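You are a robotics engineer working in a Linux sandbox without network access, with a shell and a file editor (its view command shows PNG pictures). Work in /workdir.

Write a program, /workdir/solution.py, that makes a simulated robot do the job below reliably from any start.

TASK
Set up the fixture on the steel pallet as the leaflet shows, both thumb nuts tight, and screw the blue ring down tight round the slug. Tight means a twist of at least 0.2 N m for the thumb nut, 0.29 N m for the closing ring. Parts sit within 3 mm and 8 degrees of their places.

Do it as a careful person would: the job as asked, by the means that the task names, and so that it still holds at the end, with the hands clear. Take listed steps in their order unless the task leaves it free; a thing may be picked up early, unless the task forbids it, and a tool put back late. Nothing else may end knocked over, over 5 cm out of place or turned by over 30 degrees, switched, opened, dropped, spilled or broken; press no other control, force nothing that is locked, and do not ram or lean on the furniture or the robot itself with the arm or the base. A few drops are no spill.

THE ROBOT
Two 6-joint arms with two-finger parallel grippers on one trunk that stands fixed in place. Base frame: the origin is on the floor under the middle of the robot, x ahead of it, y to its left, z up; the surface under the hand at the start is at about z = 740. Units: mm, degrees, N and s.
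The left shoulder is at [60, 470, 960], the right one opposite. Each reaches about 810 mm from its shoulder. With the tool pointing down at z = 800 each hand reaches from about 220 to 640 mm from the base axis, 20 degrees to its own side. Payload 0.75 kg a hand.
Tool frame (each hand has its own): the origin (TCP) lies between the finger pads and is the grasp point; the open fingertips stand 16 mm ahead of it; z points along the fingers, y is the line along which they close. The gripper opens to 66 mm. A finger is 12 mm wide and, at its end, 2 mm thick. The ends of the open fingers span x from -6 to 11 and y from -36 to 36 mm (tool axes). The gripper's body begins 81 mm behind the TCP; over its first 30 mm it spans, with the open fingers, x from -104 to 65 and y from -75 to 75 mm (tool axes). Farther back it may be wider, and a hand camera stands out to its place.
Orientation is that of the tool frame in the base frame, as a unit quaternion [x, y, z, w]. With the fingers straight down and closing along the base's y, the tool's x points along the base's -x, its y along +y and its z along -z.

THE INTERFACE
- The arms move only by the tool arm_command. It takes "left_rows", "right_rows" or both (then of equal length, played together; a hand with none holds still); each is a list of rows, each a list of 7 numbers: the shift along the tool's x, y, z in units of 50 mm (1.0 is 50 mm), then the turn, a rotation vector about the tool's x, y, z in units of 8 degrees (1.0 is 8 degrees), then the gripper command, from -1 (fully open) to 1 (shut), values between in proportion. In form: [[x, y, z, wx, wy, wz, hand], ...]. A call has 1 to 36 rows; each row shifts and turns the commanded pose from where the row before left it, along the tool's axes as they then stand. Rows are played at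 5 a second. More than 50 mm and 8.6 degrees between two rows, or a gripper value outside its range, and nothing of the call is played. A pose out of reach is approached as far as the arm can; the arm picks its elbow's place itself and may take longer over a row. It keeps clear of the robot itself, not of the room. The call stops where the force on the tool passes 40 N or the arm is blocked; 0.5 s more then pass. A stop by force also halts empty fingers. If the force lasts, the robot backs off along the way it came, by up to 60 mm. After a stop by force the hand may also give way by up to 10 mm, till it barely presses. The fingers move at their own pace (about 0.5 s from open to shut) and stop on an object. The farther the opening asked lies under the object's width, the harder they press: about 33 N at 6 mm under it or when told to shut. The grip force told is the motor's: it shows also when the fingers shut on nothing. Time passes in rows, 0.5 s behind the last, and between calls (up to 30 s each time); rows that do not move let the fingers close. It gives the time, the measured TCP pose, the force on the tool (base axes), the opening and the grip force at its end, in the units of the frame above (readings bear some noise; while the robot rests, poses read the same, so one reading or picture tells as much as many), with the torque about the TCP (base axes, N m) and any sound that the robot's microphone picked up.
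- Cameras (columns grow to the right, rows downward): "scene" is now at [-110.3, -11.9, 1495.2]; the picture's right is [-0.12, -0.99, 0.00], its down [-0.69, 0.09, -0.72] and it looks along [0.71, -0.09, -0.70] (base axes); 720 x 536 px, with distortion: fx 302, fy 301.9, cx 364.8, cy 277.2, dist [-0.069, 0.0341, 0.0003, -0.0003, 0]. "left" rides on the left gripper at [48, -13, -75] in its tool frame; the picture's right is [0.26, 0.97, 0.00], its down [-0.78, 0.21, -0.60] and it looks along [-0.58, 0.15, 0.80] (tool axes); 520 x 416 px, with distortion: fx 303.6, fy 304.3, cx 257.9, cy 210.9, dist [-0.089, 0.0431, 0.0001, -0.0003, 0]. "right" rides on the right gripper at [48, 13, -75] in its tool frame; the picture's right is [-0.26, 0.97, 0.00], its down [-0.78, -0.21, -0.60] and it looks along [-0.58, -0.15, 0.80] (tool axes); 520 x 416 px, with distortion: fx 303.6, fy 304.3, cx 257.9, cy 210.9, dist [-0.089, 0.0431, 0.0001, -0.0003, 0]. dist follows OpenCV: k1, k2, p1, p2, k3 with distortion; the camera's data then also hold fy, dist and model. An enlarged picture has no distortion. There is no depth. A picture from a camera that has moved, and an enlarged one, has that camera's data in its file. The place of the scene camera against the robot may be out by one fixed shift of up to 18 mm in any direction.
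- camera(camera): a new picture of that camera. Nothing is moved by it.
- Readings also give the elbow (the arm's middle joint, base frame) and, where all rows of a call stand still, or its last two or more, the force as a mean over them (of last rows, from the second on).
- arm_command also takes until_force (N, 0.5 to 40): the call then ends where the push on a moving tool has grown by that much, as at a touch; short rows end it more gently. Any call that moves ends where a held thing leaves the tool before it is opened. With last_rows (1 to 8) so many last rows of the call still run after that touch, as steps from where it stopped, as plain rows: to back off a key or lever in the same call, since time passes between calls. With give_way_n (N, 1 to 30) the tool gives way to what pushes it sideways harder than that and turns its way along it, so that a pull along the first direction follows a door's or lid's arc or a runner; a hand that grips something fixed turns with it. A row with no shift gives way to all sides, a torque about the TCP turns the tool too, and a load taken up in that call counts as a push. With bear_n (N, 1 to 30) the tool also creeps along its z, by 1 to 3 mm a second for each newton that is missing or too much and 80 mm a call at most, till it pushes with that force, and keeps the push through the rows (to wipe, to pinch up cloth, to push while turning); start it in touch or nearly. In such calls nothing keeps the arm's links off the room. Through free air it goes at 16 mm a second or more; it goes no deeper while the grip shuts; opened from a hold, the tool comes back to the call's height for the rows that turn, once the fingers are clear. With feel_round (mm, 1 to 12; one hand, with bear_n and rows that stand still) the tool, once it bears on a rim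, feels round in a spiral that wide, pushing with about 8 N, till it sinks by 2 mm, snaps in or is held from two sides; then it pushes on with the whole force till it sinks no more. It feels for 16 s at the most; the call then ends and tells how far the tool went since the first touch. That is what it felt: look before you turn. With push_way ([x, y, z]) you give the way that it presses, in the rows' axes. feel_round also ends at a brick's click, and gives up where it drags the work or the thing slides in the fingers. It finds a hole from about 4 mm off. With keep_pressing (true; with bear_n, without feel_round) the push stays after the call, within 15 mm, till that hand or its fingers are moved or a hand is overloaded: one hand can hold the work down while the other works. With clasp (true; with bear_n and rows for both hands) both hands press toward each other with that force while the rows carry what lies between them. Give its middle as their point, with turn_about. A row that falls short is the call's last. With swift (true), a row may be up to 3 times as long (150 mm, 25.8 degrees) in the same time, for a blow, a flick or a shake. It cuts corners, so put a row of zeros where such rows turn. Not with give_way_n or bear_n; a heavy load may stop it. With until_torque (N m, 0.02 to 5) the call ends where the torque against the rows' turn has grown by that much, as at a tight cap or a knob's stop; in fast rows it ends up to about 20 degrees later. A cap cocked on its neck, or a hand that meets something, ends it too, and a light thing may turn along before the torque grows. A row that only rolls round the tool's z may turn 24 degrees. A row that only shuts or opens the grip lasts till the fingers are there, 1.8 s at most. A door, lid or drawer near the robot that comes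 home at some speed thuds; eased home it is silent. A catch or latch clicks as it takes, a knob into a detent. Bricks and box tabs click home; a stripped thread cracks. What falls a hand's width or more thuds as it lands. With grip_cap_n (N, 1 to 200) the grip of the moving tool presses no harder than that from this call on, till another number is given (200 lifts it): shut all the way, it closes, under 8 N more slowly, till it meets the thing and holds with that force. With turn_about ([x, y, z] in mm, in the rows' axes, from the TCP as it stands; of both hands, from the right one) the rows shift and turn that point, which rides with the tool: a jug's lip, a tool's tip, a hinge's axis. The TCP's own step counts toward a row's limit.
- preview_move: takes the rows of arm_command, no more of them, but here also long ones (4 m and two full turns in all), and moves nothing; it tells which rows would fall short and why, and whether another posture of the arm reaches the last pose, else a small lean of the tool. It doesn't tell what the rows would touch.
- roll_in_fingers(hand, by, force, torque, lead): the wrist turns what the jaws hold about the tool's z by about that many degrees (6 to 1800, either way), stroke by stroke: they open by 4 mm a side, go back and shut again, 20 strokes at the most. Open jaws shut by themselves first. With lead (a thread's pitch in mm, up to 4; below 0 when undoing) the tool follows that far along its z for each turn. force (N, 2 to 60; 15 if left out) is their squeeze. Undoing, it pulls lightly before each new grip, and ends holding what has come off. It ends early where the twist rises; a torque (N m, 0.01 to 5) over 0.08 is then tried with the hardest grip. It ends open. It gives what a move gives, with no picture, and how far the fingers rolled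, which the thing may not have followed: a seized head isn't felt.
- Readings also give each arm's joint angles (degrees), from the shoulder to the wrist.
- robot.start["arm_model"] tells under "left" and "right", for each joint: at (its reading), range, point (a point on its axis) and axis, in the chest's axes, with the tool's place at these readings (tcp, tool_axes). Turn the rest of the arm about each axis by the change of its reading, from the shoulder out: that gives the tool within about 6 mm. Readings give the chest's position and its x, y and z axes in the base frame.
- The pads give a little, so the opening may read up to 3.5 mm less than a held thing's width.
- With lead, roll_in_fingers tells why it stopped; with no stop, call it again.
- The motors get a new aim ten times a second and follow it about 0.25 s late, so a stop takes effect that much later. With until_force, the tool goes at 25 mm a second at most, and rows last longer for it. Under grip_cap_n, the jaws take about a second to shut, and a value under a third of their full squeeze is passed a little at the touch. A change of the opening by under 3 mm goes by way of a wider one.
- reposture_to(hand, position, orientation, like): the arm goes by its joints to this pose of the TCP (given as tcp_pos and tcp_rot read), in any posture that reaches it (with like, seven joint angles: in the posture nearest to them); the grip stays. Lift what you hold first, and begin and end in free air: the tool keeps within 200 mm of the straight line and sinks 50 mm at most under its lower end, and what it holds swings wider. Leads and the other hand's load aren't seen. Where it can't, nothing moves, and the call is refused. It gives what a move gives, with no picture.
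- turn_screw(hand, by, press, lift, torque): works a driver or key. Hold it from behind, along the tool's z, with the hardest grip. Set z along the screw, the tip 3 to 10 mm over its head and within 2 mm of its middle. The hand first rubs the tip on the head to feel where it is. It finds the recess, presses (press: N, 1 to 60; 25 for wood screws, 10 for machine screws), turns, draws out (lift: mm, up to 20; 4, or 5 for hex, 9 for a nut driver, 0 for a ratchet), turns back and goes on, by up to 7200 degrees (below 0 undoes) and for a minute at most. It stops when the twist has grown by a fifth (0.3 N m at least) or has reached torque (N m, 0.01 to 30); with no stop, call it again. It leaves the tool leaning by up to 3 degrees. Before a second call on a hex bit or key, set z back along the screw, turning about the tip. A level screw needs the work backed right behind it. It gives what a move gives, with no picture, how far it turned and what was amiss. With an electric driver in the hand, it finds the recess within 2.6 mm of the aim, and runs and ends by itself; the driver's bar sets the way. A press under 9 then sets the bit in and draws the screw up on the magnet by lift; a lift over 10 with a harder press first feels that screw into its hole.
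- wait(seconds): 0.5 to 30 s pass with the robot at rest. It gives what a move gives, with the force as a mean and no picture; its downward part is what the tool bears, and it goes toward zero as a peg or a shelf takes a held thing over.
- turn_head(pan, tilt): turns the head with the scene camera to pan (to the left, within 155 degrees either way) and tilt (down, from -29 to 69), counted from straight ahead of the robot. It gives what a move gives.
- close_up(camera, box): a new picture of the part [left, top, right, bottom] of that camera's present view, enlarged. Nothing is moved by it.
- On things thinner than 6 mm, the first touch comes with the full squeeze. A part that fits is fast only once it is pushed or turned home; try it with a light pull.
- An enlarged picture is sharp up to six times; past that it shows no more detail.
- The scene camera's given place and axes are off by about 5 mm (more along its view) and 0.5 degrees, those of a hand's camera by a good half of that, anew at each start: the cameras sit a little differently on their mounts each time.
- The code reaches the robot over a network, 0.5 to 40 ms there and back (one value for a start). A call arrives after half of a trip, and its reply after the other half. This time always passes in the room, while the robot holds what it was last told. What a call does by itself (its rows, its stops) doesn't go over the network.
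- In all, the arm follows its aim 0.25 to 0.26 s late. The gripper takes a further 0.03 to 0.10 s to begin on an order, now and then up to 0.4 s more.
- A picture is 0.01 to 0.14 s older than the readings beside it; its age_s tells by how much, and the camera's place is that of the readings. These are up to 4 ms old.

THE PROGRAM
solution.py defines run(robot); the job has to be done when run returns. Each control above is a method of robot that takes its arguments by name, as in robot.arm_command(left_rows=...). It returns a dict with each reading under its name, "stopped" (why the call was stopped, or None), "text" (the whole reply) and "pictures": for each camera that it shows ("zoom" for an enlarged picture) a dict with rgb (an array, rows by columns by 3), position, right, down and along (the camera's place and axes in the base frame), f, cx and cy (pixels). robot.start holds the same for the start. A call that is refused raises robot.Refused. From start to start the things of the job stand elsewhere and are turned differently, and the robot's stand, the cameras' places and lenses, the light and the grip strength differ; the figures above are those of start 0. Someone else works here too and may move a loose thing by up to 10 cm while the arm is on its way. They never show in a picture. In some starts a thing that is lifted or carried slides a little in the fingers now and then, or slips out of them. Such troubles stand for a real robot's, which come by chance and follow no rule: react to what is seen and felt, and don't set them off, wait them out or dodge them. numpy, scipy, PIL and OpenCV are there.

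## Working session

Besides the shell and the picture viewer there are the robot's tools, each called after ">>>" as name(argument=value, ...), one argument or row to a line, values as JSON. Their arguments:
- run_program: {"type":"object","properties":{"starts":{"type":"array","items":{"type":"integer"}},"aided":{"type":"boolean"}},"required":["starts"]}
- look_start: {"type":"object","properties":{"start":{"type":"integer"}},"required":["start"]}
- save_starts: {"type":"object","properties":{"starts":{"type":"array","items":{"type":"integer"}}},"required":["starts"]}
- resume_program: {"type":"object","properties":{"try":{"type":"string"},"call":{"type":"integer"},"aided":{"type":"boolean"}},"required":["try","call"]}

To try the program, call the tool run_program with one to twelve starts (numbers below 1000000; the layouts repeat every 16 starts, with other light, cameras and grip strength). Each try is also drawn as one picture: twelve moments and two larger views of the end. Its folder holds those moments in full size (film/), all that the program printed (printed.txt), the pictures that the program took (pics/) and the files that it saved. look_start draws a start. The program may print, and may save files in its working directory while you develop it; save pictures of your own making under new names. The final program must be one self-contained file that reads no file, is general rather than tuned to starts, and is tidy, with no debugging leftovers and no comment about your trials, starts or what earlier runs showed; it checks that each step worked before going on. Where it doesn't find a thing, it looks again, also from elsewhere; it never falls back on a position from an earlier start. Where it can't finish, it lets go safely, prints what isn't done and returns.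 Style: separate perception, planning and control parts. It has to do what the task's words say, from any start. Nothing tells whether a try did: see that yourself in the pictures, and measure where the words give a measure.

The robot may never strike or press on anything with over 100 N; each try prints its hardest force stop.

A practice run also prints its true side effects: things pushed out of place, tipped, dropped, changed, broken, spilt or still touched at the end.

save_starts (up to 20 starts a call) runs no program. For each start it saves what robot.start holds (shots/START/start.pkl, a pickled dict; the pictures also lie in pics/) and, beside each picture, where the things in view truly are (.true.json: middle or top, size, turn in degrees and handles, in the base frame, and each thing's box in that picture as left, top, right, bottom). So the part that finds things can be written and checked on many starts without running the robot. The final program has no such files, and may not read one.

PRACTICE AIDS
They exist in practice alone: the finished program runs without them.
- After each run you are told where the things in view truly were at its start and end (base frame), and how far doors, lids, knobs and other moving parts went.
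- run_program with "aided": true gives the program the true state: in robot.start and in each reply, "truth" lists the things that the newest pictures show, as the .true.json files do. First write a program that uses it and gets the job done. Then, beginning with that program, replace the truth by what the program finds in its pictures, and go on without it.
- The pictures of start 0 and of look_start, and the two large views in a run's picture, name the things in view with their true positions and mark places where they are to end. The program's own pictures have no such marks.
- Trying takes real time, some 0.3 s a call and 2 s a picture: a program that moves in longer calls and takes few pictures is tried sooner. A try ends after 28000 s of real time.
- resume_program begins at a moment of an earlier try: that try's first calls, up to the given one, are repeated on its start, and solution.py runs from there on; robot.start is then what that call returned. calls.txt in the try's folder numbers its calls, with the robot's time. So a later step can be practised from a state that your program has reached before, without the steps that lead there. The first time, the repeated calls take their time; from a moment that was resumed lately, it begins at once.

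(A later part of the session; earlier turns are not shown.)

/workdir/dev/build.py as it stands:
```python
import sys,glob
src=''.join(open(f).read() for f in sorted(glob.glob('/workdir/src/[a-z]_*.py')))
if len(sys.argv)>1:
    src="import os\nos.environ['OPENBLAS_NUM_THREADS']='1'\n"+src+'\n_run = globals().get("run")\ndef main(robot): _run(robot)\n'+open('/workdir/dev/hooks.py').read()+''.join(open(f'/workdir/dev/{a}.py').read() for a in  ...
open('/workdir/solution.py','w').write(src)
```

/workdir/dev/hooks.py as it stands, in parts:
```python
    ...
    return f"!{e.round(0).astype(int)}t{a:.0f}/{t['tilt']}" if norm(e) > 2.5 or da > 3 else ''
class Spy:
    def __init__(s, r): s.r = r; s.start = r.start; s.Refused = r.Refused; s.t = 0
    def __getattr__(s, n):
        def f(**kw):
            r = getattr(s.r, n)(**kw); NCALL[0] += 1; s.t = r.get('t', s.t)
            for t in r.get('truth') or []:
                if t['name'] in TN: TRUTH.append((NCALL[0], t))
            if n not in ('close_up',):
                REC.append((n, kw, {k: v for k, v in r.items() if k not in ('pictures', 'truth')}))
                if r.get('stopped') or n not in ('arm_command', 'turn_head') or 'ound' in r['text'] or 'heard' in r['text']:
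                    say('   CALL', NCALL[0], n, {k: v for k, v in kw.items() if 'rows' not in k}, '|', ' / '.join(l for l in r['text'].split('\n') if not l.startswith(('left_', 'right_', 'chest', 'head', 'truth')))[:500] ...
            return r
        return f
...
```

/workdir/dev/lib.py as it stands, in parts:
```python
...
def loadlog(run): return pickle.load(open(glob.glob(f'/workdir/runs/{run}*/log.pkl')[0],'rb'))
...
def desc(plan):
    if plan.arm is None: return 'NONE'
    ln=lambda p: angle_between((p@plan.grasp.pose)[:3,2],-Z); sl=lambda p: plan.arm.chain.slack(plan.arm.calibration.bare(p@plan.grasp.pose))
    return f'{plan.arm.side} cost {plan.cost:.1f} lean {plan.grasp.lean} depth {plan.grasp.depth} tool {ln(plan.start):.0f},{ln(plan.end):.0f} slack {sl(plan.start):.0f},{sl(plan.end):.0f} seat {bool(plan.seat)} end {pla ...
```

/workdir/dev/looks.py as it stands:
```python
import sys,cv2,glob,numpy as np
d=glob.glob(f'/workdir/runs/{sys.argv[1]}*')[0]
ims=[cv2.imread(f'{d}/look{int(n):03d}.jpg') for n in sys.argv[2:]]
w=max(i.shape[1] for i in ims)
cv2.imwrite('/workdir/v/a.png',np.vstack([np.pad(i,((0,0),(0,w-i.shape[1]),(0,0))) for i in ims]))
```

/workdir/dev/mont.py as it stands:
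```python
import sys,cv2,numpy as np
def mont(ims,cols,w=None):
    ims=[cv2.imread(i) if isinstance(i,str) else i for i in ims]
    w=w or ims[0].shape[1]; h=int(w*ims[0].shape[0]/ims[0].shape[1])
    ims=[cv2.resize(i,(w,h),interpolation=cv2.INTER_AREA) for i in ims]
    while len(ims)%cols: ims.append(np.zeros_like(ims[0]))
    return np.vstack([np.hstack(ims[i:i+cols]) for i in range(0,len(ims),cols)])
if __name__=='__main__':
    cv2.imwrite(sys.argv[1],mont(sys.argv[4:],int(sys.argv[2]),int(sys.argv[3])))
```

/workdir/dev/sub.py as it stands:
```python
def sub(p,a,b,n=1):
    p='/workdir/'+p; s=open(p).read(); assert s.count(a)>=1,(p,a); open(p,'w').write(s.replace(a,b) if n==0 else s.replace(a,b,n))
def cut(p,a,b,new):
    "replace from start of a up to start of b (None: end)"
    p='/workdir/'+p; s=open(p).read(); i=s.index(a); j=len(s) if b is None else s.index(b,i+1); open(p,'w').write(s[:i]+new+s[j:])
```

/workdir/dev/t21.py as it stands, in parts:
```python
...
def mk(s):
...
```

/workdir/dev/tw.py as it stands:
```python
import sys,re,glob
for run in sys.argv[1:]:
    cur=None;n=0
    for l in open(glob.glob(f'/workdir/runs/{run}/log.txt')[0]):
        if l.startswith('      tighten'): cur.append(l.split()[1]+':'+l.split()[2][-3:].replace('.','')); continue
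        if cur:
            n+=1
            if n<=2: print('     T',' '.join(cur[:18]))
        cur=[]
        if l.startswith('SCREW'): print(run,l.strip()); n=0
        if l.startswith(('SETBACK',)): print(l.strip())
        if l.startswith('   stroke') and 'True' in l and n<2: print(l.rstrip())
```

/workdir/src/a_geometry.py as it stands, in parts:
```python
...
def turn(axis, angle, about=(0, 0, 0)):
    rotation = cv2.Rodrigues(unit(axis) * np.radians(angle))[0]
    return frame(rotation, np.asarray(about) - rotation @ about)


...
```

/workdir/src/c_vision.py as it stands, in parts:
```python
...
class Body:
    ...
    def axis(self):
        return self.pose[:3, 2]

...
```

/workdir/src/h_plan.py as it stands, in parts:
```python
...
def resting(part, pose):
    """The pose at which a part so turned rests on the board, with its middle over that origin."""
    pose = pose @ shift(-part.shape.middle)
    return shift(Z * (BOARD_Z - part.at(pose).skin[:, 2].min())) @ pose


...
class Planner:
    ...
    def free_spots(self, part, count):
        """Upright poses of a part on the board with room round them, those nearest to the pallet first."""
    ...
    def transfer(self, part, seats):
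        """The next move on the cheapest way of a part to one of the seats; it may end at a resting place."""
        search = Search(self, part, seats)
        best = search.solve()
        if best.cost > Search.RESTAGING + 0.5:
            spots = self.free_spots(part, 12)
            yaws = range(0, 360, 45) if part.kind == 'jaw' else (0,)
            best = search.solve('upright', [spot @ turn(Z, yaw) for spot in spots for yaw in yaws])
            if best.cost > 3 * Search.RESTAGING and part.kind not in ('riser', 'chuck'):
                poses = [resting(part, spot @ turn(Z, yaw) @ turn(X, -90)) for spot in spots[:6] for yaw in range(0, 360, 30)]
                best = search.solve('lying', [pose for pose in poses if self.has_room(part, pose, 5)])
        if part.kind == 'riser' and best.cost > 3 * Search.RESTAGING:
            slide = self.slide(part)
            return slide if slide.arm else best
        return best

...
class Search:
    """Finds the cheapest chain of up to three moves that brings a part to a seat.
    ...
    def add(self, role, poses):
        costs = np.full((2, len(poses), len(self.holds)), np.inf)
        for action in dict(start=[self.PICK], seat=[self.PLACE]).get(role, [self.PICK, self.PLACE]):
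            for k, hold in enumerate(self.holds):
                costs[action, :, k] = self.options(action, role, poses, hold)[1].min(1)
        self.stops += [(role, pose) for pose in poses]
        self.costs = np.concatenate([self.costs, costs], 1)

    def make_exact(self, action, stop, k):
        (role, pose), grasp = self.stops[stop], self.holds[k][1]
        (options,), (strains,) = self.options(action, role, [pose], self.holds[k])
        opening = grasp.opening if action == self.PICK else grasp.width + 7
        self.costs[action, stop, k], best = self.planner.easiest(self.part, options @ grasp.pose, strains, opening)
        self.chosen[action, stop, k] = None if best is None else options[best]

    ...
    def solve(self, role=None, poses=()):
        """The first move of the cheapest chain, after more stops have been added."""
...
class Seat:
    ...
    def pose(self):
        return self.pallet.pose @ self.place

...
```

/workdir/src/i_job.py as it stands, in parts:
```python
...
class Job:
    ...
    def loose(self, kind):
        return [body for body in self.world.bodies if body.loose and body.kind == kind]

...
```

```bash
cd /workdir/dev; cat > t23.py <<'E'
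from t21 import *
job=mk(14); w=job.world; P=job.handler.planner
for seats in job.groups[:3]:
    for x in seats:
        p=job.loose(x.kind)[0]; p.pose=x.pose; p.loose=False; x.part=p
seats=job.groups[3]; nuts=sorted(job.loose('nut'),key=lambda b:b.axis[2]); nut=nuts[0]
k=0
nuts[1].pose=seats[k].pose; nuts[1].loose=False
print(seats[1].pose[:3,3])
s=Search(P,nut,[seats[1-k]])
spots=P.free_spots(nut,12)
s.add('upright',spots)
poses = [resting(nut, spot @ turn(Z, yaw) @ turn(X, -90)) for spot in spots for yaw in range(0, 360, 30)]
t=time.time(); s.add('lying',poses); print('add',time.time()-t)
first=[i for i,(arm,g) in enumerate(s.holds) if arm.side=='right' and g.lean==-138 and g.depth==2][0]
for st in range(14,len(s.stops)):
    if np.isfinite(s.costs[1,st,first]):
        s.make_exact(1,st,first); p=s.stops[st][1]
        ok=[]
        if np.isfinite(s.costs[1,st,first]):
          for i,(arm,g) in enumerate(s.holds):
            if abs(g.lean)<80 and np.isfinite(s.costs[0,st,i]):
                s.make_exact(0,st,i)
                if np.isfinite(s.costs[0,st,i]): ok.append(f'{arm.side[0]}{g.lean}/{g.depth}:{np.isfinite(s.costs[1,2:14,i]).sum()}')
        print(st,p[:2,3].round(),p[:2,2].round(1),s.costs[1,st,first].round(1),' '.join(ok[:14]))
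t=time.time();print(desc(s.solve()),time.time()-t)
E
python3 t23.py
```

```text
[396.02 108.37 806.  ]
add 1.272707223892212
19 [298.  51.] [ 0.9 -0.5] inf 
20 [297.  47.] [1. 0.] inf 
21 [298.  42.] [0.9 0.5] inf 
24 [309.  39.] [-0.5  0.9] inf 
25 [313.  42.] [-0.9  0.5] inf 
31 [298.  -9.] [ 0.9 -0.5] inf 
32 [297. -13.] [1. 0.] inf 
36 [310. -21.] [-0.5  0.9] inf 
37 [313. -18.] [-0.9  0.5] inf 
44 [297. 107.] [1. 0.] inf 
45 [298. 102.] [0.9 0.5] inf 
47 [305.  98.] [-0.  1.] inf 
48 [309.  99.] [-0.5  0.9] inf 
50 [314. -73.] [-1. -0.] inf 
54 [301. -66.] [ 0.5 -0.9] inf 
55 [298. -69.] [ 0.9 -0.5] inf 
56 [297. -73.] [1. 0.] inf 
60 [310. -81.] [-0.5  0.9] inf 
61 [313. -78.] [-0.9  0.5] inf 
69 [298. 162.] [0.9 0.5] inf 
70 [301. 159.] [0.5 0.9] inf 
71 [305. 158.] [-0.  1.] inf 
72 [309. 159.] [-0.5  0.9] inf 
80 [477.  47.] [1. 0.] inf 
81 [478.  43.] [0.9 0.5] inf 
82 [481.  40.] [0.5 0.9] inf 
83 [485.  39.] [-0.  1.] inf 
94 [361. 179.] [0.5 0.9] inf 
103 [478.  -9.] [ 0.9 -0.5] inf 
104 [477. -13.] [1. 0.] inf 
105 [478. -17.] [0.9 0.5] inf 
107 [485. -21.] [-0.  1.] 2.1 l55/6.5:12 l-62/6.5:12 l55/4:12 l62/4:12 l-62/4:12 l-48/4:12 l55/4:12 l62/4:12 l-62/4:12 l42/2:12 l48/2:12 l-48/2:12 l55/2:12 l62/2:12
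108 [490. -20.] [-0.5  0.9] inf 
118 [481. 100.] [0.5 0.9] inf 
119 [485.  99.] [-0.  1.] inf 
122 [ 354. -113.] [-1. -0.] inf 
126 [ 341. -106.] [ 0.5 -0.9] inf 
127 [ 338. -109.] [ 0.9 -0.5] 1.8 r-55/6.5:10 r-62/6.5:9 r75/6.5:0 r-75/6.5:0 r55/4:10 r-55/4:11 r62/4:10 r-62/4:10 r75/4:0 r-75/4:0 r55/4:10 r-55/4:11 r62/4:10 r-62/4:11
128 [ 337. -113.] [1. 0.] inf 
132 [ 350. -121.] [-0.5  0.9] inf 
133 [ 353. -117.] [-0.9  0.5] inf 
150 [441. -86.] [ 0.5 -0.9] inf 
151 [438. -89.] [ 0.9 -0.5] inf 
152 [437. -93.] [1. 0.] inf 
155 [ 446. -102.] [-0.  1.] inf 
156 [ 450. -100.] [-0.5  0.9] inf 
157 [453. -97.] [-0.9  0.5] inf 
right cost 15.5 lean -138 depth 2 tool 41,48 slack 37,56 seat False end [485.35 -21.43 771.  ] [-0.  1.  0.] 0.1679079532623291
```

```bash
cd /workdir; python3 - <<'E'
import sys; sys.path.insert(0,'dev')
from sub import *
sub('src/h_plan.py',"spots = self.free_spots(part, 12)\n","spots = self.free_spots(part, 22)\n")
sub('src/h_plan.py',"[spot @ turn(Z, yaw) for spot in spots for yaw in yaws])\n            if best.cost","[spot @ turn(Z, yaw) for spot in spots[:12] for yaw in yaws])\n            if best.cost")
sub('src/h_plan.py',"for spot in spots[:6] for yaw in range(0, 360, 30)]","for spot in spots for yaw in range(0, 360, 30)]")
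E
cd dev; (python3 t21.py 14 1 2 > /tmp/a.txt & python3 t21.py 8 10 13 > /tmp/b.txt; wait; cat /tmp/a.txt /tmp/b.txt); cd ..; python3 dev/build.py -
```

```text
14 14s pin:l0.0(0,0) pin:l0.1(0,0) riser:l0.4(0,0) chuck:l1.3(27,27) nut:r0.1(0,0) [l0/305] nut:r15.5(41,48)>t90 nut:l5.9(50,42) [l0/310] jaw:r2.4(20,20) jaw:r2.8(20,20) slug:l0.3(0,0) ring:r0.6(15,15) [l0/305]
1 7s pin:r0.2(5,5) pin:r0.9(20,20) riser:l1.9(15,15) chuck:l0.8(20,20) nut:r0.1(0,0) [r0/305] nut:r2.0(27,27) [l0/305] jaw:r1.8(15,15) jaw:r2.0(20,20) slug:r9.6(4,0)>t90 slug:r4.4(42,48) ring:r0.5(15,15) [r-10/125]
2 12s pin:r0.1(0,0) pin:r0.3(10,10) riser:l3.1(27,27) chuck:l1.5(20,20) nut:r0.2(2,0) [r0/305] nut:r6.6(6,48) [l-5/135] jaw:r0.7(5,5) jaw:r1.0(5,5) slug:r7.9(34,47)>t8 slug:r0.4(5,5) ring:r0.1(5,5) [r0/310]
8 14s pin:r0.0(0,0) pin:r0.7(15,15) riser:l6.4(31,5)> riser:r1.2(0,0) chuck:l3.1(25,42) nut:r0.1(0,0) [r0/305] nut:l1.2(20,20) [r0/305] jaw:r0.4(0,0) jaw:r0.8(0,0) slug:r9.3(15,15)>t90 slug:r4.1(48,42) ring:r0.0(0,0) [r0/305]
10 6s pin:l0.4(10,10) pin:l1.5(20,20) riser:l1.9(15,15) chuck:l0.7(15,15) nut:r0.2(0,0) [r0/305] nut:r2.1(27,27) [l0/305] jaw:r2.1(20,20) jaw:r2.4(20,20) slug:r1.2(15,15) ring:r9.5(43,45)>t30 ring:r0.6(15,15) [l-20/135]
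13 13s pin:l0.0(0,0) pin:l0.0(0,0) riser:l0.5(0,0) chuck:l0.1(0,0) nut:r1.2(20,20) [l0/305] nut:l7.3(25,42)>t20 nut:l0.1(0,0) [l0/305] jaw:r2.7(27,27) jaw:r2.8(0,0)> jaw:l0.5(0,0) slug:r1.2(20,20) ring:r1.5(3,27) [l0/305]
```

>>> run_program(
  starts=[2,8,13,15,4,5,6,7],
  aided=true,
)

```text
start 2: the program ran to its end; ended at 4560 s after 2549 calls; force stops 0; side effects: none; picture: runs/021_start2/film.png
truly, at the start (base frame, mm): dowel pin middle [347.0, -24.0, 778.0], turned 150.0 degrees; dowel pin middle [380.0, -202.0, 778.0], turned 134.0 degrees; riser plate middle [450.0, 164.0, 765.0], turned -78.0 degrees; chuck body middle [582.0, 219.0, 776.0], turned 178.0 degrees; soft jaw middle [450.0, -185.0, 777.0], turned -90.0 degrees; soft jaw middle [450.0, -260.0, 777.0], turned -90.0 degrees; slim aluminium slug middle [411.0, -353.0, 752.0], turned 0.0 degrees; thumb nut middle [333.0, -337.0, 748.0], turned -134.0 degrees; thumb nut middle [622.0, -308.0, 751.0], turned -49.0 degrees; closing ring middle [315.0, -172.0, 773.0], turned -107.0 degrees; steel pallet middle [450.0, -50.0, 792.0], turned -90.0 degrees; fixture kit board middle [460.0, -50.0, 759.0], turned -90.0 degrees; knurled collet nut middle [540.0, 330.0, 752.0], turned 90.0 degrees
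truly, at the end (base frame, mm): dowel pin middle [454.0, -93.0, 784.0], turned 167.0 degrees; dowel pin middle [456.0, -17.0, 784.0], turned 167.0 degrees; riser plate middle [455.0, -55.0, 787.0], turned -92.0 degrees; chuck body middle [455.0, -55.0, 812.0], turned 88.0 degrees; soft jaw middle [452.0, -187.0, 777.0], turned -90.0 degrees; soft jaw middle [452.0, -262.0, 777.0], turned -90.0 degrees; slim aluminium slug middle [411.0, -353.0, 752.0], turned 0.0 degrees; thumb nut middle [453.0, -116.0, 814.0], turned 145.0 degrees; thumb nut middle [456.0, 7.0, 814.0], turned 84.0 degrees; closing ring middle [317.0, -174.0, 773.0], turned -107.0 degrees; white banded end mill middle [559.0, 399.0, 781.0], turned -90.0 degrees; yellow collet middle [559.0, 451.0, 760.0], turned -90.0 degrees; knurled collet nut middle [540.0, 330.0, 752.0], turned 90.0 degrees; yellow banded spot drill middle [607.0, 399.0, 781.0], turned -90.0 degrees; blue collet middle [607.0, 451.0, 760.0], turned -90.0 degrees; knurled collet nut middle [606.0, 330.0, 752.0], turned 90.0 degrees
Trying again, because the nut slipped out of the fingers.
Trying again, because a thumb nut does not get tight.
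Trying again, because a thumb nut does not get tight.
Trying again, because a thumb nut does not get tight.
Trying again, because a thumb nut does not get tight.
Trying again, because a thumb nut does not get tight.
Trying again, because a thumb nut does not get tight.
Giving up, because a thumb nut does not get tight.
Not done: a thumb nut is not tight; a soft jaw is not in place; a soft jaw is not in place; the slug is not in place; the ring is not in place.
real 5523 cpu 231

start 8: the program ran to its end; ended at 1017 s after 728 calls; force stops 0; side effects: none; picture: runs/021_start8/film.png
truly, at the start (base frame, mm): dowel pin middle [365.0, -55.0, 778.0], turned -90.0 degrees; dowel pin middle [567.0, -119.0, 778.0], turned -92.0 degrees; riser plate middle [380.0, 180.0, 760.0], turned -180.0 degrees; chuck body middle [619.0, 98.0, 774.0], turned 104.0 degrees; soft jaw middle [450.0, -235.0, 777.0], turned -90.0 degrees; soft jaw middle [450.0, -310.0, 777.0], turned -90.0 degrees; slim aluminium slug middle [262.0, -270.0, 752.0], turned -90.0 degrees; thumb nut middle [434.0, 43.0, 766.0], turned 103.0 degrees; thumb nut middle [532.0, -172.0, 766.0], turned -19.0 degrees; closing ring middle [400.0, -275.0, 773.0], turned 180.0 degrees; steel pallet middle [450.0, -100.0, 792.0], turned -90.0 degrees; fixture kit board middle [460.0, -100.0, 759.0], turned -90.0 degrees; knurled collet nut middle [540.0, 280.0, 752.0], turned 90.0 degrees; knurled collet nut middle [606.0, 280.0, 752.0], turned 90.0 degrees; white banded end mill middle [559.0, 349.0, 781.0], turned -90.0 degrees; yellow banded spot drill middle [607.0, 349.0, 781.0], turned -90.0 degrees
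truly, at the end (base frame, mm): dowel pin middle [453.0, -56.0, 784.0], turned -58.0 degrees; dowel pin middle [453.0, -133.0, 784.0], turned -33.0 degrees; riser plate middle [453.0, -95.0, 787.0], turned 89.0 degrees; chuck body middle [453.0, -95.0, 812.0], turned 89.0 degrees; soft jaw middle [463.0, -95.0, 825.0], turned -93.0 degrees; slim aluminium slug middle [453.0, -94.0, 835.0], turned -114.0 degrees; thumb nut middle [453.0, -32.0, 814.0], turned 81.0 degrees; thumb nut middle [453.0, -156.0, 814.0], turned -30.0 degrees; closing ring middle [453.0, -95.0, 833.0], turned 163.0 degrees; white banded end mill middle [559.0, 349.0, 781.0], turned -90.0 degrees; yellow collet middle [559.0, 401.0, 760.0], turned -90.0 degrees; yellow banded spot drill middle [607.0, 349.0, 781.0], turned -90.0 degrees; blue collet middle [607.0, 401.0, 760.0], turned -90.0 degrees; knurled collet nut middle [540.0, 280.0, 752.0], turned 90.0 degrees; red banded ball mill middle [655.0, 349.0, 781.0], turned -90.0 degrees; red collet middle [655.0, 401.0, 760.0], turned -90.0 degrees
Trying again, because the arm was stopped: stopped in row 10 (left hand): the arm was blocked; the commanded pose is now the measured one.
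Trying again, because the slug does not go in.
The fixture is set up, and both nuts and the ring are tight.
real 1578 cpu 151

start 13: the program ran to its end; ended at 899 s after 621 calls; force stops 0; side effects: none; picture: runs/021_start13/film.png
truly, at the start (base frame, mm): dowel pin middle [289.0, 188.0, 778.0], turned -116.0 degrees; dowel pin middle [322.0, 50.0, 778.0], turned 175.0 degrees; riser plate middle [395.0, 235.0, 765.0], turned -90.0 degrees; chuck body middle [510.0, 288.0, 776.0], turned 51.0 degrees; soft jaw middle [400.0, -85.0, 777.0], turned -90.0 degrees; soft jaw middle [400.0, -160.0, 777.0], turned -90.0 degrees; slim aluminium slug middle [475.0, -146.0, 787.0], turned -75.0 degrees; thumb nut middle [573.0, 63.0, 751.0], turned 36.0 degrees; thumb nut middle [536.0, -39.0, 766.0], turned 35.0 degrees; closing ring middle [263.0, -225.0, 765.0], turned 102.0 degrees; steel pallet middle [400.0, 50.0, 792.0], turned -90.0 degrees; knurled collet nut middle [490.0, 430.0, 752.0], turned 90.0 degrees; fixture kit board middle [410.0, 50.0, 759.0], turned -90.0 degrees; knurled collet nut middle [556.0, 430.0, 752.0], turned 90.0 degrees; white banded end mill middle [509.0, 499.0, 781.0], turned -90.0 degrees; yellow banded spot drill middle [557.0, 499.0, 781.0], turned -90.0 degrees
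truly, at the end (base frame, mm): dowel pin middle [400.0, 89.0, 784.0], turned -165.0 degrees; dowel pin middle [400.0, 13.0, 784.0], turned 146.0 degrees; riser plate middle [400.0, 51.0, 787.0], turned -90.0 degrees; chuck body middle [399.0, 50.0, 812.0], turned 91.0 degrees; slim aluminium slug middle [400.0, 50.0, 835.0], turned -47.0 degrees; thumb nut middle [400.0, 113.0, 814.0], turned -158.0 degrees; thumb nut middle [399.0, -11.0, 814.0], turned 13.0 degrees; closing ring middle [399.0, 50.0, 833.0], turned -142.0 degrees; white banded end mill middle [509.0, 499.0, 781.0], turned -90.0 degrees; knurled collet nut middle [490.0, 430.0, 752.0], turned 90.0 degrees; yellow collet middle [509.0, 551.0, 760.0], turned -90.0 degrees; yellow banded spot drill middle [557.0, 499.0, 781.0], turned -90.0 degrees; knurled collet nut middle [556.0, 430.0, 752.0], turned 90.0 degrees; blue collet middle [557.0, 551.0, 760.0], turned -90.0 degrees; red banded ball mill middle [605.0, 499.0, 781.0], turned -90.0 degrees; red collet middle [605.0, 551.0, 760.0], turned -90.0 degrees
The fixture is set up, and both nuts and the ring are tight.
real 1465 cpu 109

start 15: the program ran to its end; ended at 980 s after 669 calls; force stops 0; side effects: none; picture: runs/021_start15/film.png
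truly, at the start (base frame, mm): dowel pin middle [328.0, 105.0, 778.0], turned 147.0 degrees; dowel pin middle [543.0, 86.0, 778.0], turned 111.0 degrees; riser plate middle [406.0, 192.0, 765.0], turned 90.0 degrees; chuck body middle [609.0, 257.0, 776.0], turned 105.0 degrees; soft jaw middle [450.0, -135.0, 777.0], turned -90.0 degrees; soft jaw middle [450.0, -210.0, 777.0], turned -90.0 degrees; slim aluminium slug middle [591.0, -157.0, 787.0], turned 148.0 degrees; thumb nut middle [530.0, -183.0, 766.0], turned 44.0 degrees; thumb nut middle [328.0, -152.0, 766.0], turned 10.0 degrees; closing ring middle [583.0, 20.0, 773.0], turned 59.0 degrees; steel pallet middle [450.0, 0.0, 792.0], turned -90.0 degrees; fixture kit board middle [460.0, 0.0, 759.0], turned -90.0 degrees
truly, at the end (base frame, mm): dowel pin middle [450.0, 38.0, 784.0], turned 122.0 degrees; dowel pin middle [450.0, -38.0, 784.0], turned 111.0 degrees; riser plate middle [450.0, 0.0, 787.0], turned -90.0 degrees; chuck body middle [450.0, 0.0, 812.0], turned 90.0 degrees; soft jaw middle [460.0, 0.0, 825.0], turned 90.0 degrees; slim aluminium slug middle [449.0, 0.0, 835.0], turned 162.0 degrees; thumb nut middle [450.0, 62.0, 814.0], turned 47.0 degrees; thumb nut middle [449.0, -62.0, 814.0], turned 105.0 degrees; closing ring middle [450.0, 0.0, 833.0], turned 62.0 degrees; white banded end mill middle [559.0, 449.0, 781.0], turned -90.0 degrees; yellow collet middle [559.0, 501.0, 760.0], turned -90.0 degrees; knurled collet nut middle [540.0, 380.0, 752.0], turned 90.0 degrees; yellow banded spot drill middle [607.0, 449.0, 781.0], turned -90.0 degrees; blue collet middle [607.0, 501.0, 760.0], turned -90.0 degrees; knurled collet nut middle [606.0, 380.0, 752.0], turned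 90.0 degrees; red banded ball mill middle [655.0, 449.0, 781.0], turned -90.0 degrees
Trying again, because the jaw slipped out of the fingers.
The fixture is set up, and both nuts and the ring are tight.
real 1512 cpu 107

start 4: the program ran to its end; ended at 757 s after 425 calls; force stops 0; side effects: none; picture: runs/021_start4/film.png
truly, at the start (base frame, mm): dowel pin middle [412.0, 249.0, 778.0], turned 80.0 degrees; dowel pin middle [333.0, 281.0, 778.0], turned 109.0 degrees; riser plate middle [507.0, 227.0, 765.0], turned -84.0 degrees; chuck body middle [635.0, 161.0, 768.0], turned 94.0 degrees; soft jaw middle [450.0, -85.0, 777.0], turned -90.0 degrees; soft jaw middle [450.0, -160.0, 777.0], turned -90.0 degrees; slim aluminium slug middle [397.0, 165.0, 787.0], turned -135.0 degrees; thumb nut middle [605.0, -49.0, 766.0], turned 146.0 degrees; thumb nut middle [446.0, -240.0, 748.0], turned -163.0 degrees; closing ring middle [529.0, -202.0, 773.0], turned -160.0 degrees; steel pallet middle [450.0, 50.0, 792.0], turned -90.0 degrees; fixture kit board middle [460.0, 50.0, 759.0], turned -90.0 degrees; knurled collet nut middle [540.0, 430.0, 752.0], turned 90.0 degrees; knurled collet nut middle [606.0, 430.0, 752.0], turned 90.0 degrees; white banded end mill middle [559.0, 499.0, 781.0], turned -90.0 degrees; fixture leaflet middle [794.0, 127.0, 873.0], turned -92.0 degrees
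truly, at the end (base frame, mm): dowel pin middle [449.0, 88.0, 784.0], turned 15.0 degrees; dowel pin middle [449.0, 12.0, 784.0], turned 54.0 degrees; riser plate middle [449.0, 50.0, 787.0], turned -91.0 degrees; chuck body middle [511.0, -50.0, 789.0], turned 48.0 degrees; soft jaw middle [423.0, -85.0, 766.0], turned -90.0 degrees; soft jaw middle [450.0, -160.0, 777.0], turned -90.0 degrees; slim aluminium slug middle [397.0, 165.0, 787.0], turned -135.0 degrees; thumb nut middle [605.0, -49.0, 766.0], turned 146.0 degrees; thumb nut middle [446.0, -240.0, 748.0], turned -163.0 degrees; closing ring middle [529.0, -202.0, 773.0], turned -161.0 degrees; white banded end mill middle [559.0, 499.0, 781.0], turned -90.0 degrees; knurled collet nut middle [540.0, 430.0, 752.0], turned 90.0 degrees; yellow collet middle [559.0, 551.0, 760.0], turned -90.0 degrees; yellow banded spot drill middle [607.0, 499.0, 781.0], turned -90.0 degrees; knurled collet nut middle [606.0, 430.0, 752.0], turned 90.0 degrees; blue collet middle [607.0, 551.0, 760.0], turned -90.0 degrees
Trying again, because the chuck slipped out of the fingers.
Trying again, because the fingers did not close on the chuck as they should.
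Trying again, because the chuck is nowhere to be seen.
Trying again, because the chuck is nowhere to be seen.
Trying again, because the chuck is nowhere to be seen.
Trying again, because the chuck is nowhere to be seen.
Trying again, because the chuck is nowhere to be seen.
Trying again, because the chuck is nowhere to be seen.
Trying again, because the chuck is nowhere to be seen.
Trying again, because the chuck is nowhere to be seen.
Giving up, because the chuck is nowhere to be seen.
Not done: the chuck body is not in place; a thumb nut is not in place; a thumb nut is not in place; a soft jaw is not in place; a soft jaw is not in place; the slug is not in place; the ring is not in place.
real 1189 cpu 277

start 5: the program ran to its end; ended at 855 s after 608 calls; force stops 0; side effects: none; picture: runs/021_start5/film.png
truly, at the start (base frame, mm): dowel pin middle [362.0, 30.0, 778.0], turned -169.0 degrees; dowel pin middle [417.0, -46.0, 778.0], turned 78.0 degrees; riser plate middle [445.0, 285.0, 765.0], turned -90.0 degrees; chuck body middle [577.0, 253.0, 776.0], turned 85.0 degrees; soft jaw middle [450.0, -35.0, 777.0], turned -90.0 degrees; soft jaw middle [450.0, -110.0, 777.0], turned -90.0 degrees; slim aluminium slug middle [399.0, -142.0, 787.0], turned -51.0 degrees; thumb nut middle [299.0, -103.0, 752.0], turned 42.0 degrees; thumb nut middle [518.0, -152.0, 766.0], turned -25.0 degrees; closing ring middle [608.0, 111.0, 773.0], turned 152.0 degrees; steel pallet middle [450.0, 100.0, 792.0], turned -90.0 degrees; fixture kit board middle [460.0, 100.0, 759.0], turned -90.0 degrees; knurled collet nut middle [540.0, 480.0, 752.0], turned 90.0 degrees; knurled collet nut middle [606.0, 480.0, 752.0], turned 90.0 degrees
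truly, at the end (base frame, mm): dowel pin middle [450.0, 62.0, 784.0], turned 163.0 degrees; dowel pin middle [450.0, 138.0, 784.0], turned 49.0 degrees; riser plate middle [450.0, 100.0, 787.0], turned -90.0 degrees; chuck body middle [451.0, 100.0, 812.0], turned 90.0 degrees; soft jaw middle [460.0, 100.0, 825.0], turned -92.0 degrees; slim aluminium slug middle [450.0, 101.0, 835.0], turned -9.0 degrees; thumb nut middle [450.0, 163.0, 814.0], turned -122.0 degrees; thumb nut middle [450.0, 39.0, 814.0], turned -26.0 degrees; closing ring middle [451.0, 100.0, 833.0], turned 122.0 degrees; knurled collet nut middle [540.0, 480.0, 752.0], turned 90.0 degrees; white banded end mill middle [559.0, 549.0, 781.0], turned -90.0 degrees; yellow collet middle [559.0, 601.0, 760.0], turned -90.0 degrees; yellow banded spot drill middle [607.0, 549.0, 781.0], turned -90.0 degrees; knurled collet nut middle [606.0, 480.0, 752.0], turned 90.0 degrees; blue collet middle [607.0, 601.0, 760.0], turned -90.0 degrees; red banded ball mill middle [655.0, 549.0, 781.0], turned -90.0 degrees
The fixture is set up, and both nuts and the ring are tight.
real 1424 cpu 103

start 6: the program ran to its end; ended at 832 s after 600 calls; force stops 0; side effects: none; picture: runs/021_start6/film.png
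truly, at the start (base frame, mm): dowel pin middle [286.0, 112.0, 778.0], turned 42.0 degrees; dowel pin middle [304.0, 58.0, 778.0], turned 28.0 degrees; riser plate middle [395.0, 135.0, 765.0], turned -90.0 degrees; chuck body middle [550.0, 54.0, 776.0], turned 78.0 degrees; soft jaw middle [400.0, -185.0, 777.0], turned -90.0 degrees; soft jaw middle [400.0, -260.0, 777.0], turned -90.0 degrees; slim aluminium slug middle [577.0, -174.0, 769.0], turned -46.0 degrees; thumb nut middle [304.0, -135.0, 766.0], turned 148.0 degrees; thumb nut middle [337.0, -307.0, 766.0], turned -104.0 degrees; closing ring middle [576.0, -75.0, 767.0], turned 103.0 degrees; steel pallet middle [400.0, -50.0, 792.0], turned -90.0 degrees; fixture kit board middle [410.0, -50.0, 759.0], turned -90.0 degrees; fixture leaflet middle [745.0, -114.0, 873.0], turned -89.0 degrees
truly, at the end (base frame, mm): dowel pin middle [399.0, -88.0, 784.0], turned 75.0 degrees; dowel pin middle [399.0, -12.0, 784.0], turned 56.0 degrees; riser plate middle [399.0, -50.0, 787.0], turned -90.0 degrees; chuck body middle [400.0, -51.0, 812.0], turned 90.0 degrees; soft jaw middle [390.0, -51.0, 825.0], turned 90.0 degrees; soft jaw middle [410.0, -51.0, 825.0], turned -91.0 degrees; slim aluminium slug middle [399.0, -50.0, 835.0], turned -32.0 degrees; thumb nut middle [399.0, -112.0, 814.0], turned 96.0 degrees; thumb nut middle [400.0, 12.0, 814.0], turned -95.0 degrees; closing ring middle [400.0, -51.0, 833.0], turned -179.0 degrees; white banded end mill middle [509.0, 399.0, 781.0], turned -90.0 degrees; yellow collet middle [509.0, 451.0, 760.0], turned -90.0 degrees; yellow banded spot drill middle [557.0, 399.0, 781.0], turned -90.0 degrees; knurled collet nut middle [490.0, 330.0, 752.0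], turned 90.0 degrees; blue collet middle [557.0, 451.0, 760.0], turned -90.0 degrees; red banded ball mill middle [605.0, 399.0, 781.0], turned -90.0 degrees
Trying again, because the arm was stopped: stopped in row 9 (left hand): the arm was blocked; the commanded pose is now the measured one.
The fixture is set up, and both nuts and the ring are tight.
real 1404 cpu 96

start 7: the program ran to its end; ended at 756 s after 537 calls; force stops 0; side effects: none; picture: runs/021_start7/film.png
truly, at the start (base frame, mm): dowel pin middle [289.0, 209.0, 778.0], turned -46.0 degrees; dowel pin middle [288.0, 171.0, 778.0], turned -62.0 degrees; riser plate middle [402.0, 250.0, 760.0], turned 79.0 degrees; chuck body middle [508.0, 73.0, 776.0], turned 93.0 degrees; soft jaw middle [400.0, -185.0, 777.0], turned -90.0 degrees; soft jaw middle [400.0, -260.0, 777.0], turned -90.0 degrees; slim aluminium slug middle [466.0, -270.0, 787.0], turned 25.0 degrees; thumb nut middle [511.0, -337.0, 748.0], turned -120.0 degrees; thumb nut middle [585.0, -286.0, 748.0], turned 55.0 degrees; closing ring middle [572.0, -193.0, 768.0], turned 120.0 degrees; steel pallet middle [400.0, -50.0, 792.0], turned -90.0 degrees; fixture kit board middle [410.0, -50.0, 759.0], turned -90.0 degrees; knurled collet nut middle [490.0, 330.0, 752.0], turned 90.0 degrees; knurled collet nut middle [556.0, 330.0, 752.0], turned 90.0 degrees; white banded end mill middle [509.0, 399.0, 781.0], turned -90.0 degrees; yellow banded spot drill middle [557.0, 399.0, 781.0], turned -90.0 degrees
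truly, at the end (base frame, mm): dowel pin middle [400.0, -13.0, 784.0], turned -97.0 degrees; dowel pin middle [399.0, -89.0, 784.0], turned 56.0 degrees; riser plate middle [399.0, -51.0, 787.0], turned -91.0 degrees; chuck body middle [400.0, -51.0, 812.0], turned 89.0 degrees; soft jaw middle [410.0, -51.0, 825.0], turned -90.0 degrees; slim aluminium slug middle [400.0, -51.0, 835.0], turned 41.0 degrees; thumb nut middle [399.0, 12.0, 814.0], turned -158.0 degrees; thumb nut middle [399.0, -112.0, 814.0], turned 64.0 degrees; closing ring middle [400.0, -51.0, 833.0], turned 102.0 degrees; white banded end mill middle [509.0, 399.0, 781.0], turned -90.0 degrees; yellow collet middle [509.0, 451.0, 760.0], turned -90.0 degrees; yellow banded spot drill middle [557.0, 399.0, 781.0], turned -90.0 degrees; knurled collet nut middle [490.0, 330.0, 752.0], turned 90.0 degrees; blue collet middle [557.0, 451.0, 760.0], turned -90.0 degrees; red banded ball mill middle [605.0, 399.0, 781.0], turned -90.0 degrees; knurled collet nut middle [556.0, 330.0, 752.0], turned 90.0 degrees
The fixture is set up, and both nuts and the ring are tight.
real 1218 cpu 86
```

```bash
cd /workdir; python3 - <<'E'
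s=open('dev/hooks.py').read()
s=s.replace("            r = getattr(s.r, n)(**kw); NCALL","            if s.t - s.t0 > TIME_CAP: raise RuntimeError('dev time cap')\n            r = getattr(s.r, n)(**kw); NCALL").replace("s.Refused = r.Refused; s.t = 0","s.Refused = r.Refused; s.t = s.t0 = r.start.get('t', 0)").replace("class Spy:","TIME_CAP = 1600\nclass Spy:")
open('dev/hooks.py','w').write(s)
E
sed -n '/BORNE/,$p' runs/021_start2/log.txt | grep -v "tighten" | cut -c1-200 | head -75; python3 dev/tw.py 021_start2 | cut -c1-200 | head -12
```

```text
BORNE a thumb nut 0.32
PLAN nut right cost 9.04 lean 55 depth 4 seat False [ 617.58 -309.33  752.01] [0.72 0.29 0.63] [ 355.86 -228.58  759.39] [-0.17  0.    0.98]
   look33 c250 t363 r d [-1.   0.8 -1.5 -0.1  0.2  0.1] q0.79 nut0.76 0.3s
   look34 c253 t366 r d [ 0.   0.5  0.   0.   0.  -0. ] q0.84 nut0.88 0.3s
   CALL 258 arm_command {} | t: 374.4 / right joints allow a turn about the tool's z of: [30.0, -310.0] / stopped in row 10 (right hand): the held thing left the tool; the commanded pose is now the me
SETBACK the nut slipped out of the fingers
SURVEY2 c267 7s pallet0.91 holder0.95 jaw0.83 jaw0.74 ring0.67 slug0.82 nut0.73![-7  0  0]t0/180 missing []
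PLAN nut right cost 1.38 lean -20 depth 4 seat True [ 665.05 -290.42  748.5 ] [0. 0. 1.] [448.16  11.85 806.  ] [-0. -0.  1.]
   look35 c270 t396 r d [ 0.2  2.3  2.8  0.2 -0.2 -0. ] q0.67 nut0.66![-6  0  0]t0/180 0.2s
   look36 c273 t399 r d [ 0.   0.1  0.6  0.  -0.  -0. ] q0.60 nut0.60![-5  0  0]t0/180 0.3s
   look37 c279 t407 r d [ 2.1 -1.6 -1.3 -0.   0.  -0.3] q0.88 nut0.66![ 0  0 -5]t5/178 hold [-2.2 -0.   1.7  0.1 -4.7 -0.1] 0.8s
   look38 c283 t409 r d [ 0.4 -0.2 -0.3 -0.1 -0.  -0.1] q0.88 nut0.64![-1 -1 -4]t4/176 hold [ 1.   0.  -0.5  0.2  4.1 -0.1] 0.7s
   enter nut miss 1.3 from 2.0 to -4.5 [0.86 0.46] [ 6.1  9.1 -2. ]
   sink nut 7.7 [0.38 0.02] [ 0.6 -0.8  5.1]
   look39 c299 t428 r d [-0.2  0.2  0.2  0.1  0.   0. ] q0.72 pin0.96 nut0.38![1 0 7]t0/180 0.6s
   gauge 3.7 [-0.06 -0.02] 1.0 0.46
SCREW a thumb nut left -10 120.0
   look40 c304 t438 l d [-1.1 -0.5  0.2  0.1  0.1 -0.1] q0.76 pin0.95 nut0.51![0 1 4]t1/180 0.9s
   gauge -0.0 [-0.01 -0.16] 0.7 0.62
   look41 c308 t442 l d [ 0.1  0.2  0.   0.   0.  -0. ] q0.81 pin0.93 nut0.63 0.5s
   gauge -0.0 [-0.01 -0.13] 0.7 0.63
   quick None [-1.37 -0.41 20.66] [-7.5  7.6 -0.5]
   look42 c330 t463 l d [0.2 0.3 0.  0.  0.  0. ] q0.80 pin0.91 nut0.59 0.6s
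   gauge -0.1 [ 0.03 -0.23] 1.0 0.59
   stroke 0 68 [-0.79  0.34 18.61] [-9.2  8.3  0.4] 0.02 False 
   stroke 1 68 [-0.51  0.28 19.96] [-9.6  9.7  2.6] 0.07 False 
   stroke 2 68 [-0.77 -0.97 21.01] [-3.7  2.7  4.8] 0.04 False 
   stroke 3 68 [-0.84  0.12 20.75] [-7.5  7.5  3. ] 0.03 False 
   stroke 4 68 [-1.17  0.06 17.57] [-8.8  7.9  1.3] 0.00 False 
   look43 c363 t545 l d [-0.5  0.   0.1  0.   0.1 -0. ] q0.81 pin0.91 nut0.62 0.8s
   gauge -0.4 [-0.18  0.06] 0.7 0.62
   quick None [-1.1  -0.65 21.97] [-2.6  4.4  4. ]
   look44 c385 t566 l d [ 0.1 -0.  -0.2 -0.   0.   0.1] q0.79 pin0.85 nut0.57 0.6s
   gauge 0.0 [-0.03 -0.24] 1.2 0.57
   stroke 0 68 [-0.73 -0.27 20.38] [-10.4   9.2   6.3] 0.08 False 
   stroke 1 69 [-0.7  -0.98 23.1 ] [-7.9  6.7  2.8] 0.06 False 
   stroke 2 70 [-0.14 -0.38 19.01] [-7.6  7.4 -0.3] 0.06 False 
   stroke 3 69 [-0.48  0.61 18.53] [-8.1  8.7 -0.8] 0.04 False 
   stroke 4 68 [-1.32  0.29 20.16] [-6.1  7.1 -1.3] 0.05 False 
   look45 c419 t646 l d [ 0.1  0.1  0.1  0.  -0.  -0. ] q0.78 pin0.95 nut0.49 0.7s
   gauge -0.2 [-0.26  0.34] 0.6 0.59
   quick None [-1.8  -0.04 21.68] [-6.1  7.1  0.3]
   look46 c443 t670 l d [-0.1 -0.2 -0.  -0.  -0.  -0. ] q0.82 pin0.92 nut0.61 0.6s
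   gauge -0.3 [-0.32  0.21] 0.4 0.61
   stroke 0 66 [-1.47 -1.02 19.44] [-7.4  7.6  0.7] 0.04 False 
   stroke 1 66 [-1.46 -0.36 20.13] [-6.2  5.6  4.6] 0.04 False 
   stroke 2 66 [-0.95  1.23 17.92] [-6.8  6.6  1.4] 0.03 False 
   stroke 3 66 [-0.11  0.9  20.28] [-6.8  4.5  4.3] 0.07 False 
   stroke 4 67 [-1.34  0.08 17.48] [-6.5  6.   3.8] 0.03 False 
   look47 c484 t762 l d [-0.2  0.2  0.   0.   0.1  0. ] q0.78 pin0.90 nut0.58 0.8s
   gauge -0.1 [-0.41  0.18] 0.7 0.58
   quick None [-1.71  0.99 20.6 ] [-3.7  5.4  2.3]
   look48 c510 t788 l d [-0.1 -0.   0.1 -0.   0.  -0. ] q0.75 pin0.71 nut0.53 0.6s
   gauge 0.1 [-0.5   0.18] 0.7 0.53
   stroke 0 66 [-1.39 -1.74 19.77] [-7.7  6.7  4.5] 0.07 False 
   stroke 1 67 [-0.81 -1.38 21.8 ] [-8.3  7.3  2.3] 0.04 False 
   stroke 2 68 [-0.88 -0.57 18.69] [-8.4  6.9  3. ] 0.06 False 
   stroke 3 67 [-1.2  -0.43 18.35] [-7.6  6.1  3.6] 0.07 False 
   stroke 4 68 [-0.78 -0.75 21.17] [-8.   7.2  4. ] 0.03 False 
   look49 c549 t876 l d [ 0.2 -0.  -0.  -0.  -0.  -0. ] q0.83 pin0.90 nut0.62 0.7s
   gauge 0.3 [-0.54  0.29] 0.8 0.62
   quick None [-0.49  0.49 19.54] [-1.9  2.2  2.7]
   look50 c572 t899 l d [-0.1 -0.   0.2 -0.  -0.   0. ] q0.81 pin0.91 nut0.60 0.5s
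   gauge 0.4 [-0.39 -0.01] 0.2 0.60
   stroke 0 68 [-0.95 -0.54 23.04] [-4.7  3.6  0.1] 0.05 False 
   stroke 1 69 [ 0.15 -0.8  20.67] [ 2.5 -2.1  8.7] -0.01 False 
   stroke 2 68 [-0.28  0.61 21.41] [-6.8  7.3 -1. ] 0.05 False 
   stroke 3 69 [-0.35  0.89 22.42] [-8.1  7.9  1.9] 0.07 False 
   stroke 4 69 [-0.3   0.5  20.17] [-7.5  6.7  1.1] 0.01 False 
   look51 c609 t984 l d [-0.1 -0.1 -0.1  0.  -0.  -0. ] q0.79 pin0.89 nut0.58 0.9s
   gauge 0.2 [-0.58  0.32] 0.3 0.58
   quick None [-1.04  0.24 20.46] [-6.7  7.4  0.4]
   look52 c632 t1006 l d [ 0.1 -0.1 -0.2  0.  -0.  -0.1] q0.81 pin0.94 nut0.63 0.6s
   gauge 0.3 [-0.59  0.36] 0.2 0.63
SETBACK a thumb nut does not get tight
021_start2 SCREW a thumb nut right 0 300.0
   stroke 7 -54 [-0.42 -1.04 21.35] [-0.1 -1.4  0.8] -0.27 True
     T 3.0:08 5.9:16 8.0:24 9.2:26 10.1:26 11.1:32 11.9:36 12.7:37
SETBACK the nut slipped out of the fingers
021_start2 SCREW a thumb nut left -10 120.0
     T 3.0:06 6.0:03 9.0:08 11.9:04 14.9:06 17.9:05 20.9:07 23.9:09 26.8:02 29.8:07 32.8:07 35.8:05 38.8:04 41.8:03 44.8:00
     T 3.0:07 6.0:10 8.7:11 11.3:11 13.9:03 16.9:07 19.9:10 22.7:09 25.5:06 28.5:05 31.5:03 34.5:10 37.2:07 40.2:05 43.2:07
SETBACK a thumb nut does not get tight
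021_start2 SCREW a thumb nut left -10 125.0
     T 3.0:06 6.0:02 9.0:06 12.0:01 15.0:03 18.0:03 21.0:04 24.0:07 27.0:05 30.0:07 33.0:04 36.0:01 39.0:02 42.0:03
     T 3.0:06 6.0:03 9.0:08 11.9:03 14.9:08 17.9:05 20.9:06 23.9:08 26.8:06 29.8:06 32.8:05 35.8:02 38.8:04 41.8:08 44.8:03
SETBACK a thumb nut does not get tight
```

```bash
cd /workdir; python3 dev/looks.py 021_start2 34 35 36 39; cat > dev/tr.py <<'E'
import sys; sys.path.insert(0,'/workdir/dev')
import pickle,glob
run,name,a,b=sys.argv[1],sys.argv[2],int(sys.argv[3]),int(sys.argv[4])
d=pickle.load(open(f'/workdir/runs/{run}/log.pkl','rb')); seen=set(); out=[]
for n,t in d['truth']:
    if name in t['name'] and n<=b:
        k=(*map(int,t['centre']),int(t['tilt']),int(t['yaw']))
        if k not in seen and n>=a: out.append(f'c{n}:{k[0]},{k[1]},{k[2]} t{k[3]} y{k[4]}')
        seen.add(k)
print(' | '.join(out))
E
python3 dev/tr.py 021_start2 thumb 245 275; python3 - <<'E'
import sys; sys.path.insert(0,'/workdir/dev')
from lib import *
d=loadlog('021_start2')
for n,kw,r in d['rec']:
    if 362<r['t']<378: print(r['t'],len(kw.get('right_rows',[])),r['right_tcp_pos'],r['right_gripper_width'],r['right_gripper_force'],r['right_contact_force'],r['stopped'])
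E
```

```text
c258:674,-291,748 t180 y-80 | c275:673,-290,749 t180 y-80
362.6 26 [622.4, -314.4, 801.3] 39.5 0.0 [5.4, 1.4, -0.7] None
366.4 12 [620.5, -309.6, 765.2] 39.5 0.0 [3.8, 1.6, 0.1] None
368.4 3 [621.0, -309.0, 765.3] 39.5 0.0 [-6.8, -1.1, -0.1] None
369.6 3 [621.8, -308.5, 765.0] 39.8 0.6 [-1.6, -0.9, 1.7] None
370.7 3 [622.0, -308.5, 765.0] 40.0 0.9 [0.6, 0.0, 3.7] None
371.6 1 [621.8, -308.0, 765.0] 24.8 27.3 [6.1, 0.9, 1.4] None
374.4 34 [594.3, -293.5, 847.6] 0.1 21.4 [-7.4, -2.3, 0.3] stopped in row 10 (right hand): the held thing left the tool; the commanded pose is now the measured one
375.4 1 [596.8, -293.3, 847.8] 10.0 0.0 [-5.0, -1.1, -0.8] None
377.9 10 [599.9, -302.2, 885.3] 10.0 0.1 [-2.6, -0.2, -1.6] None
```

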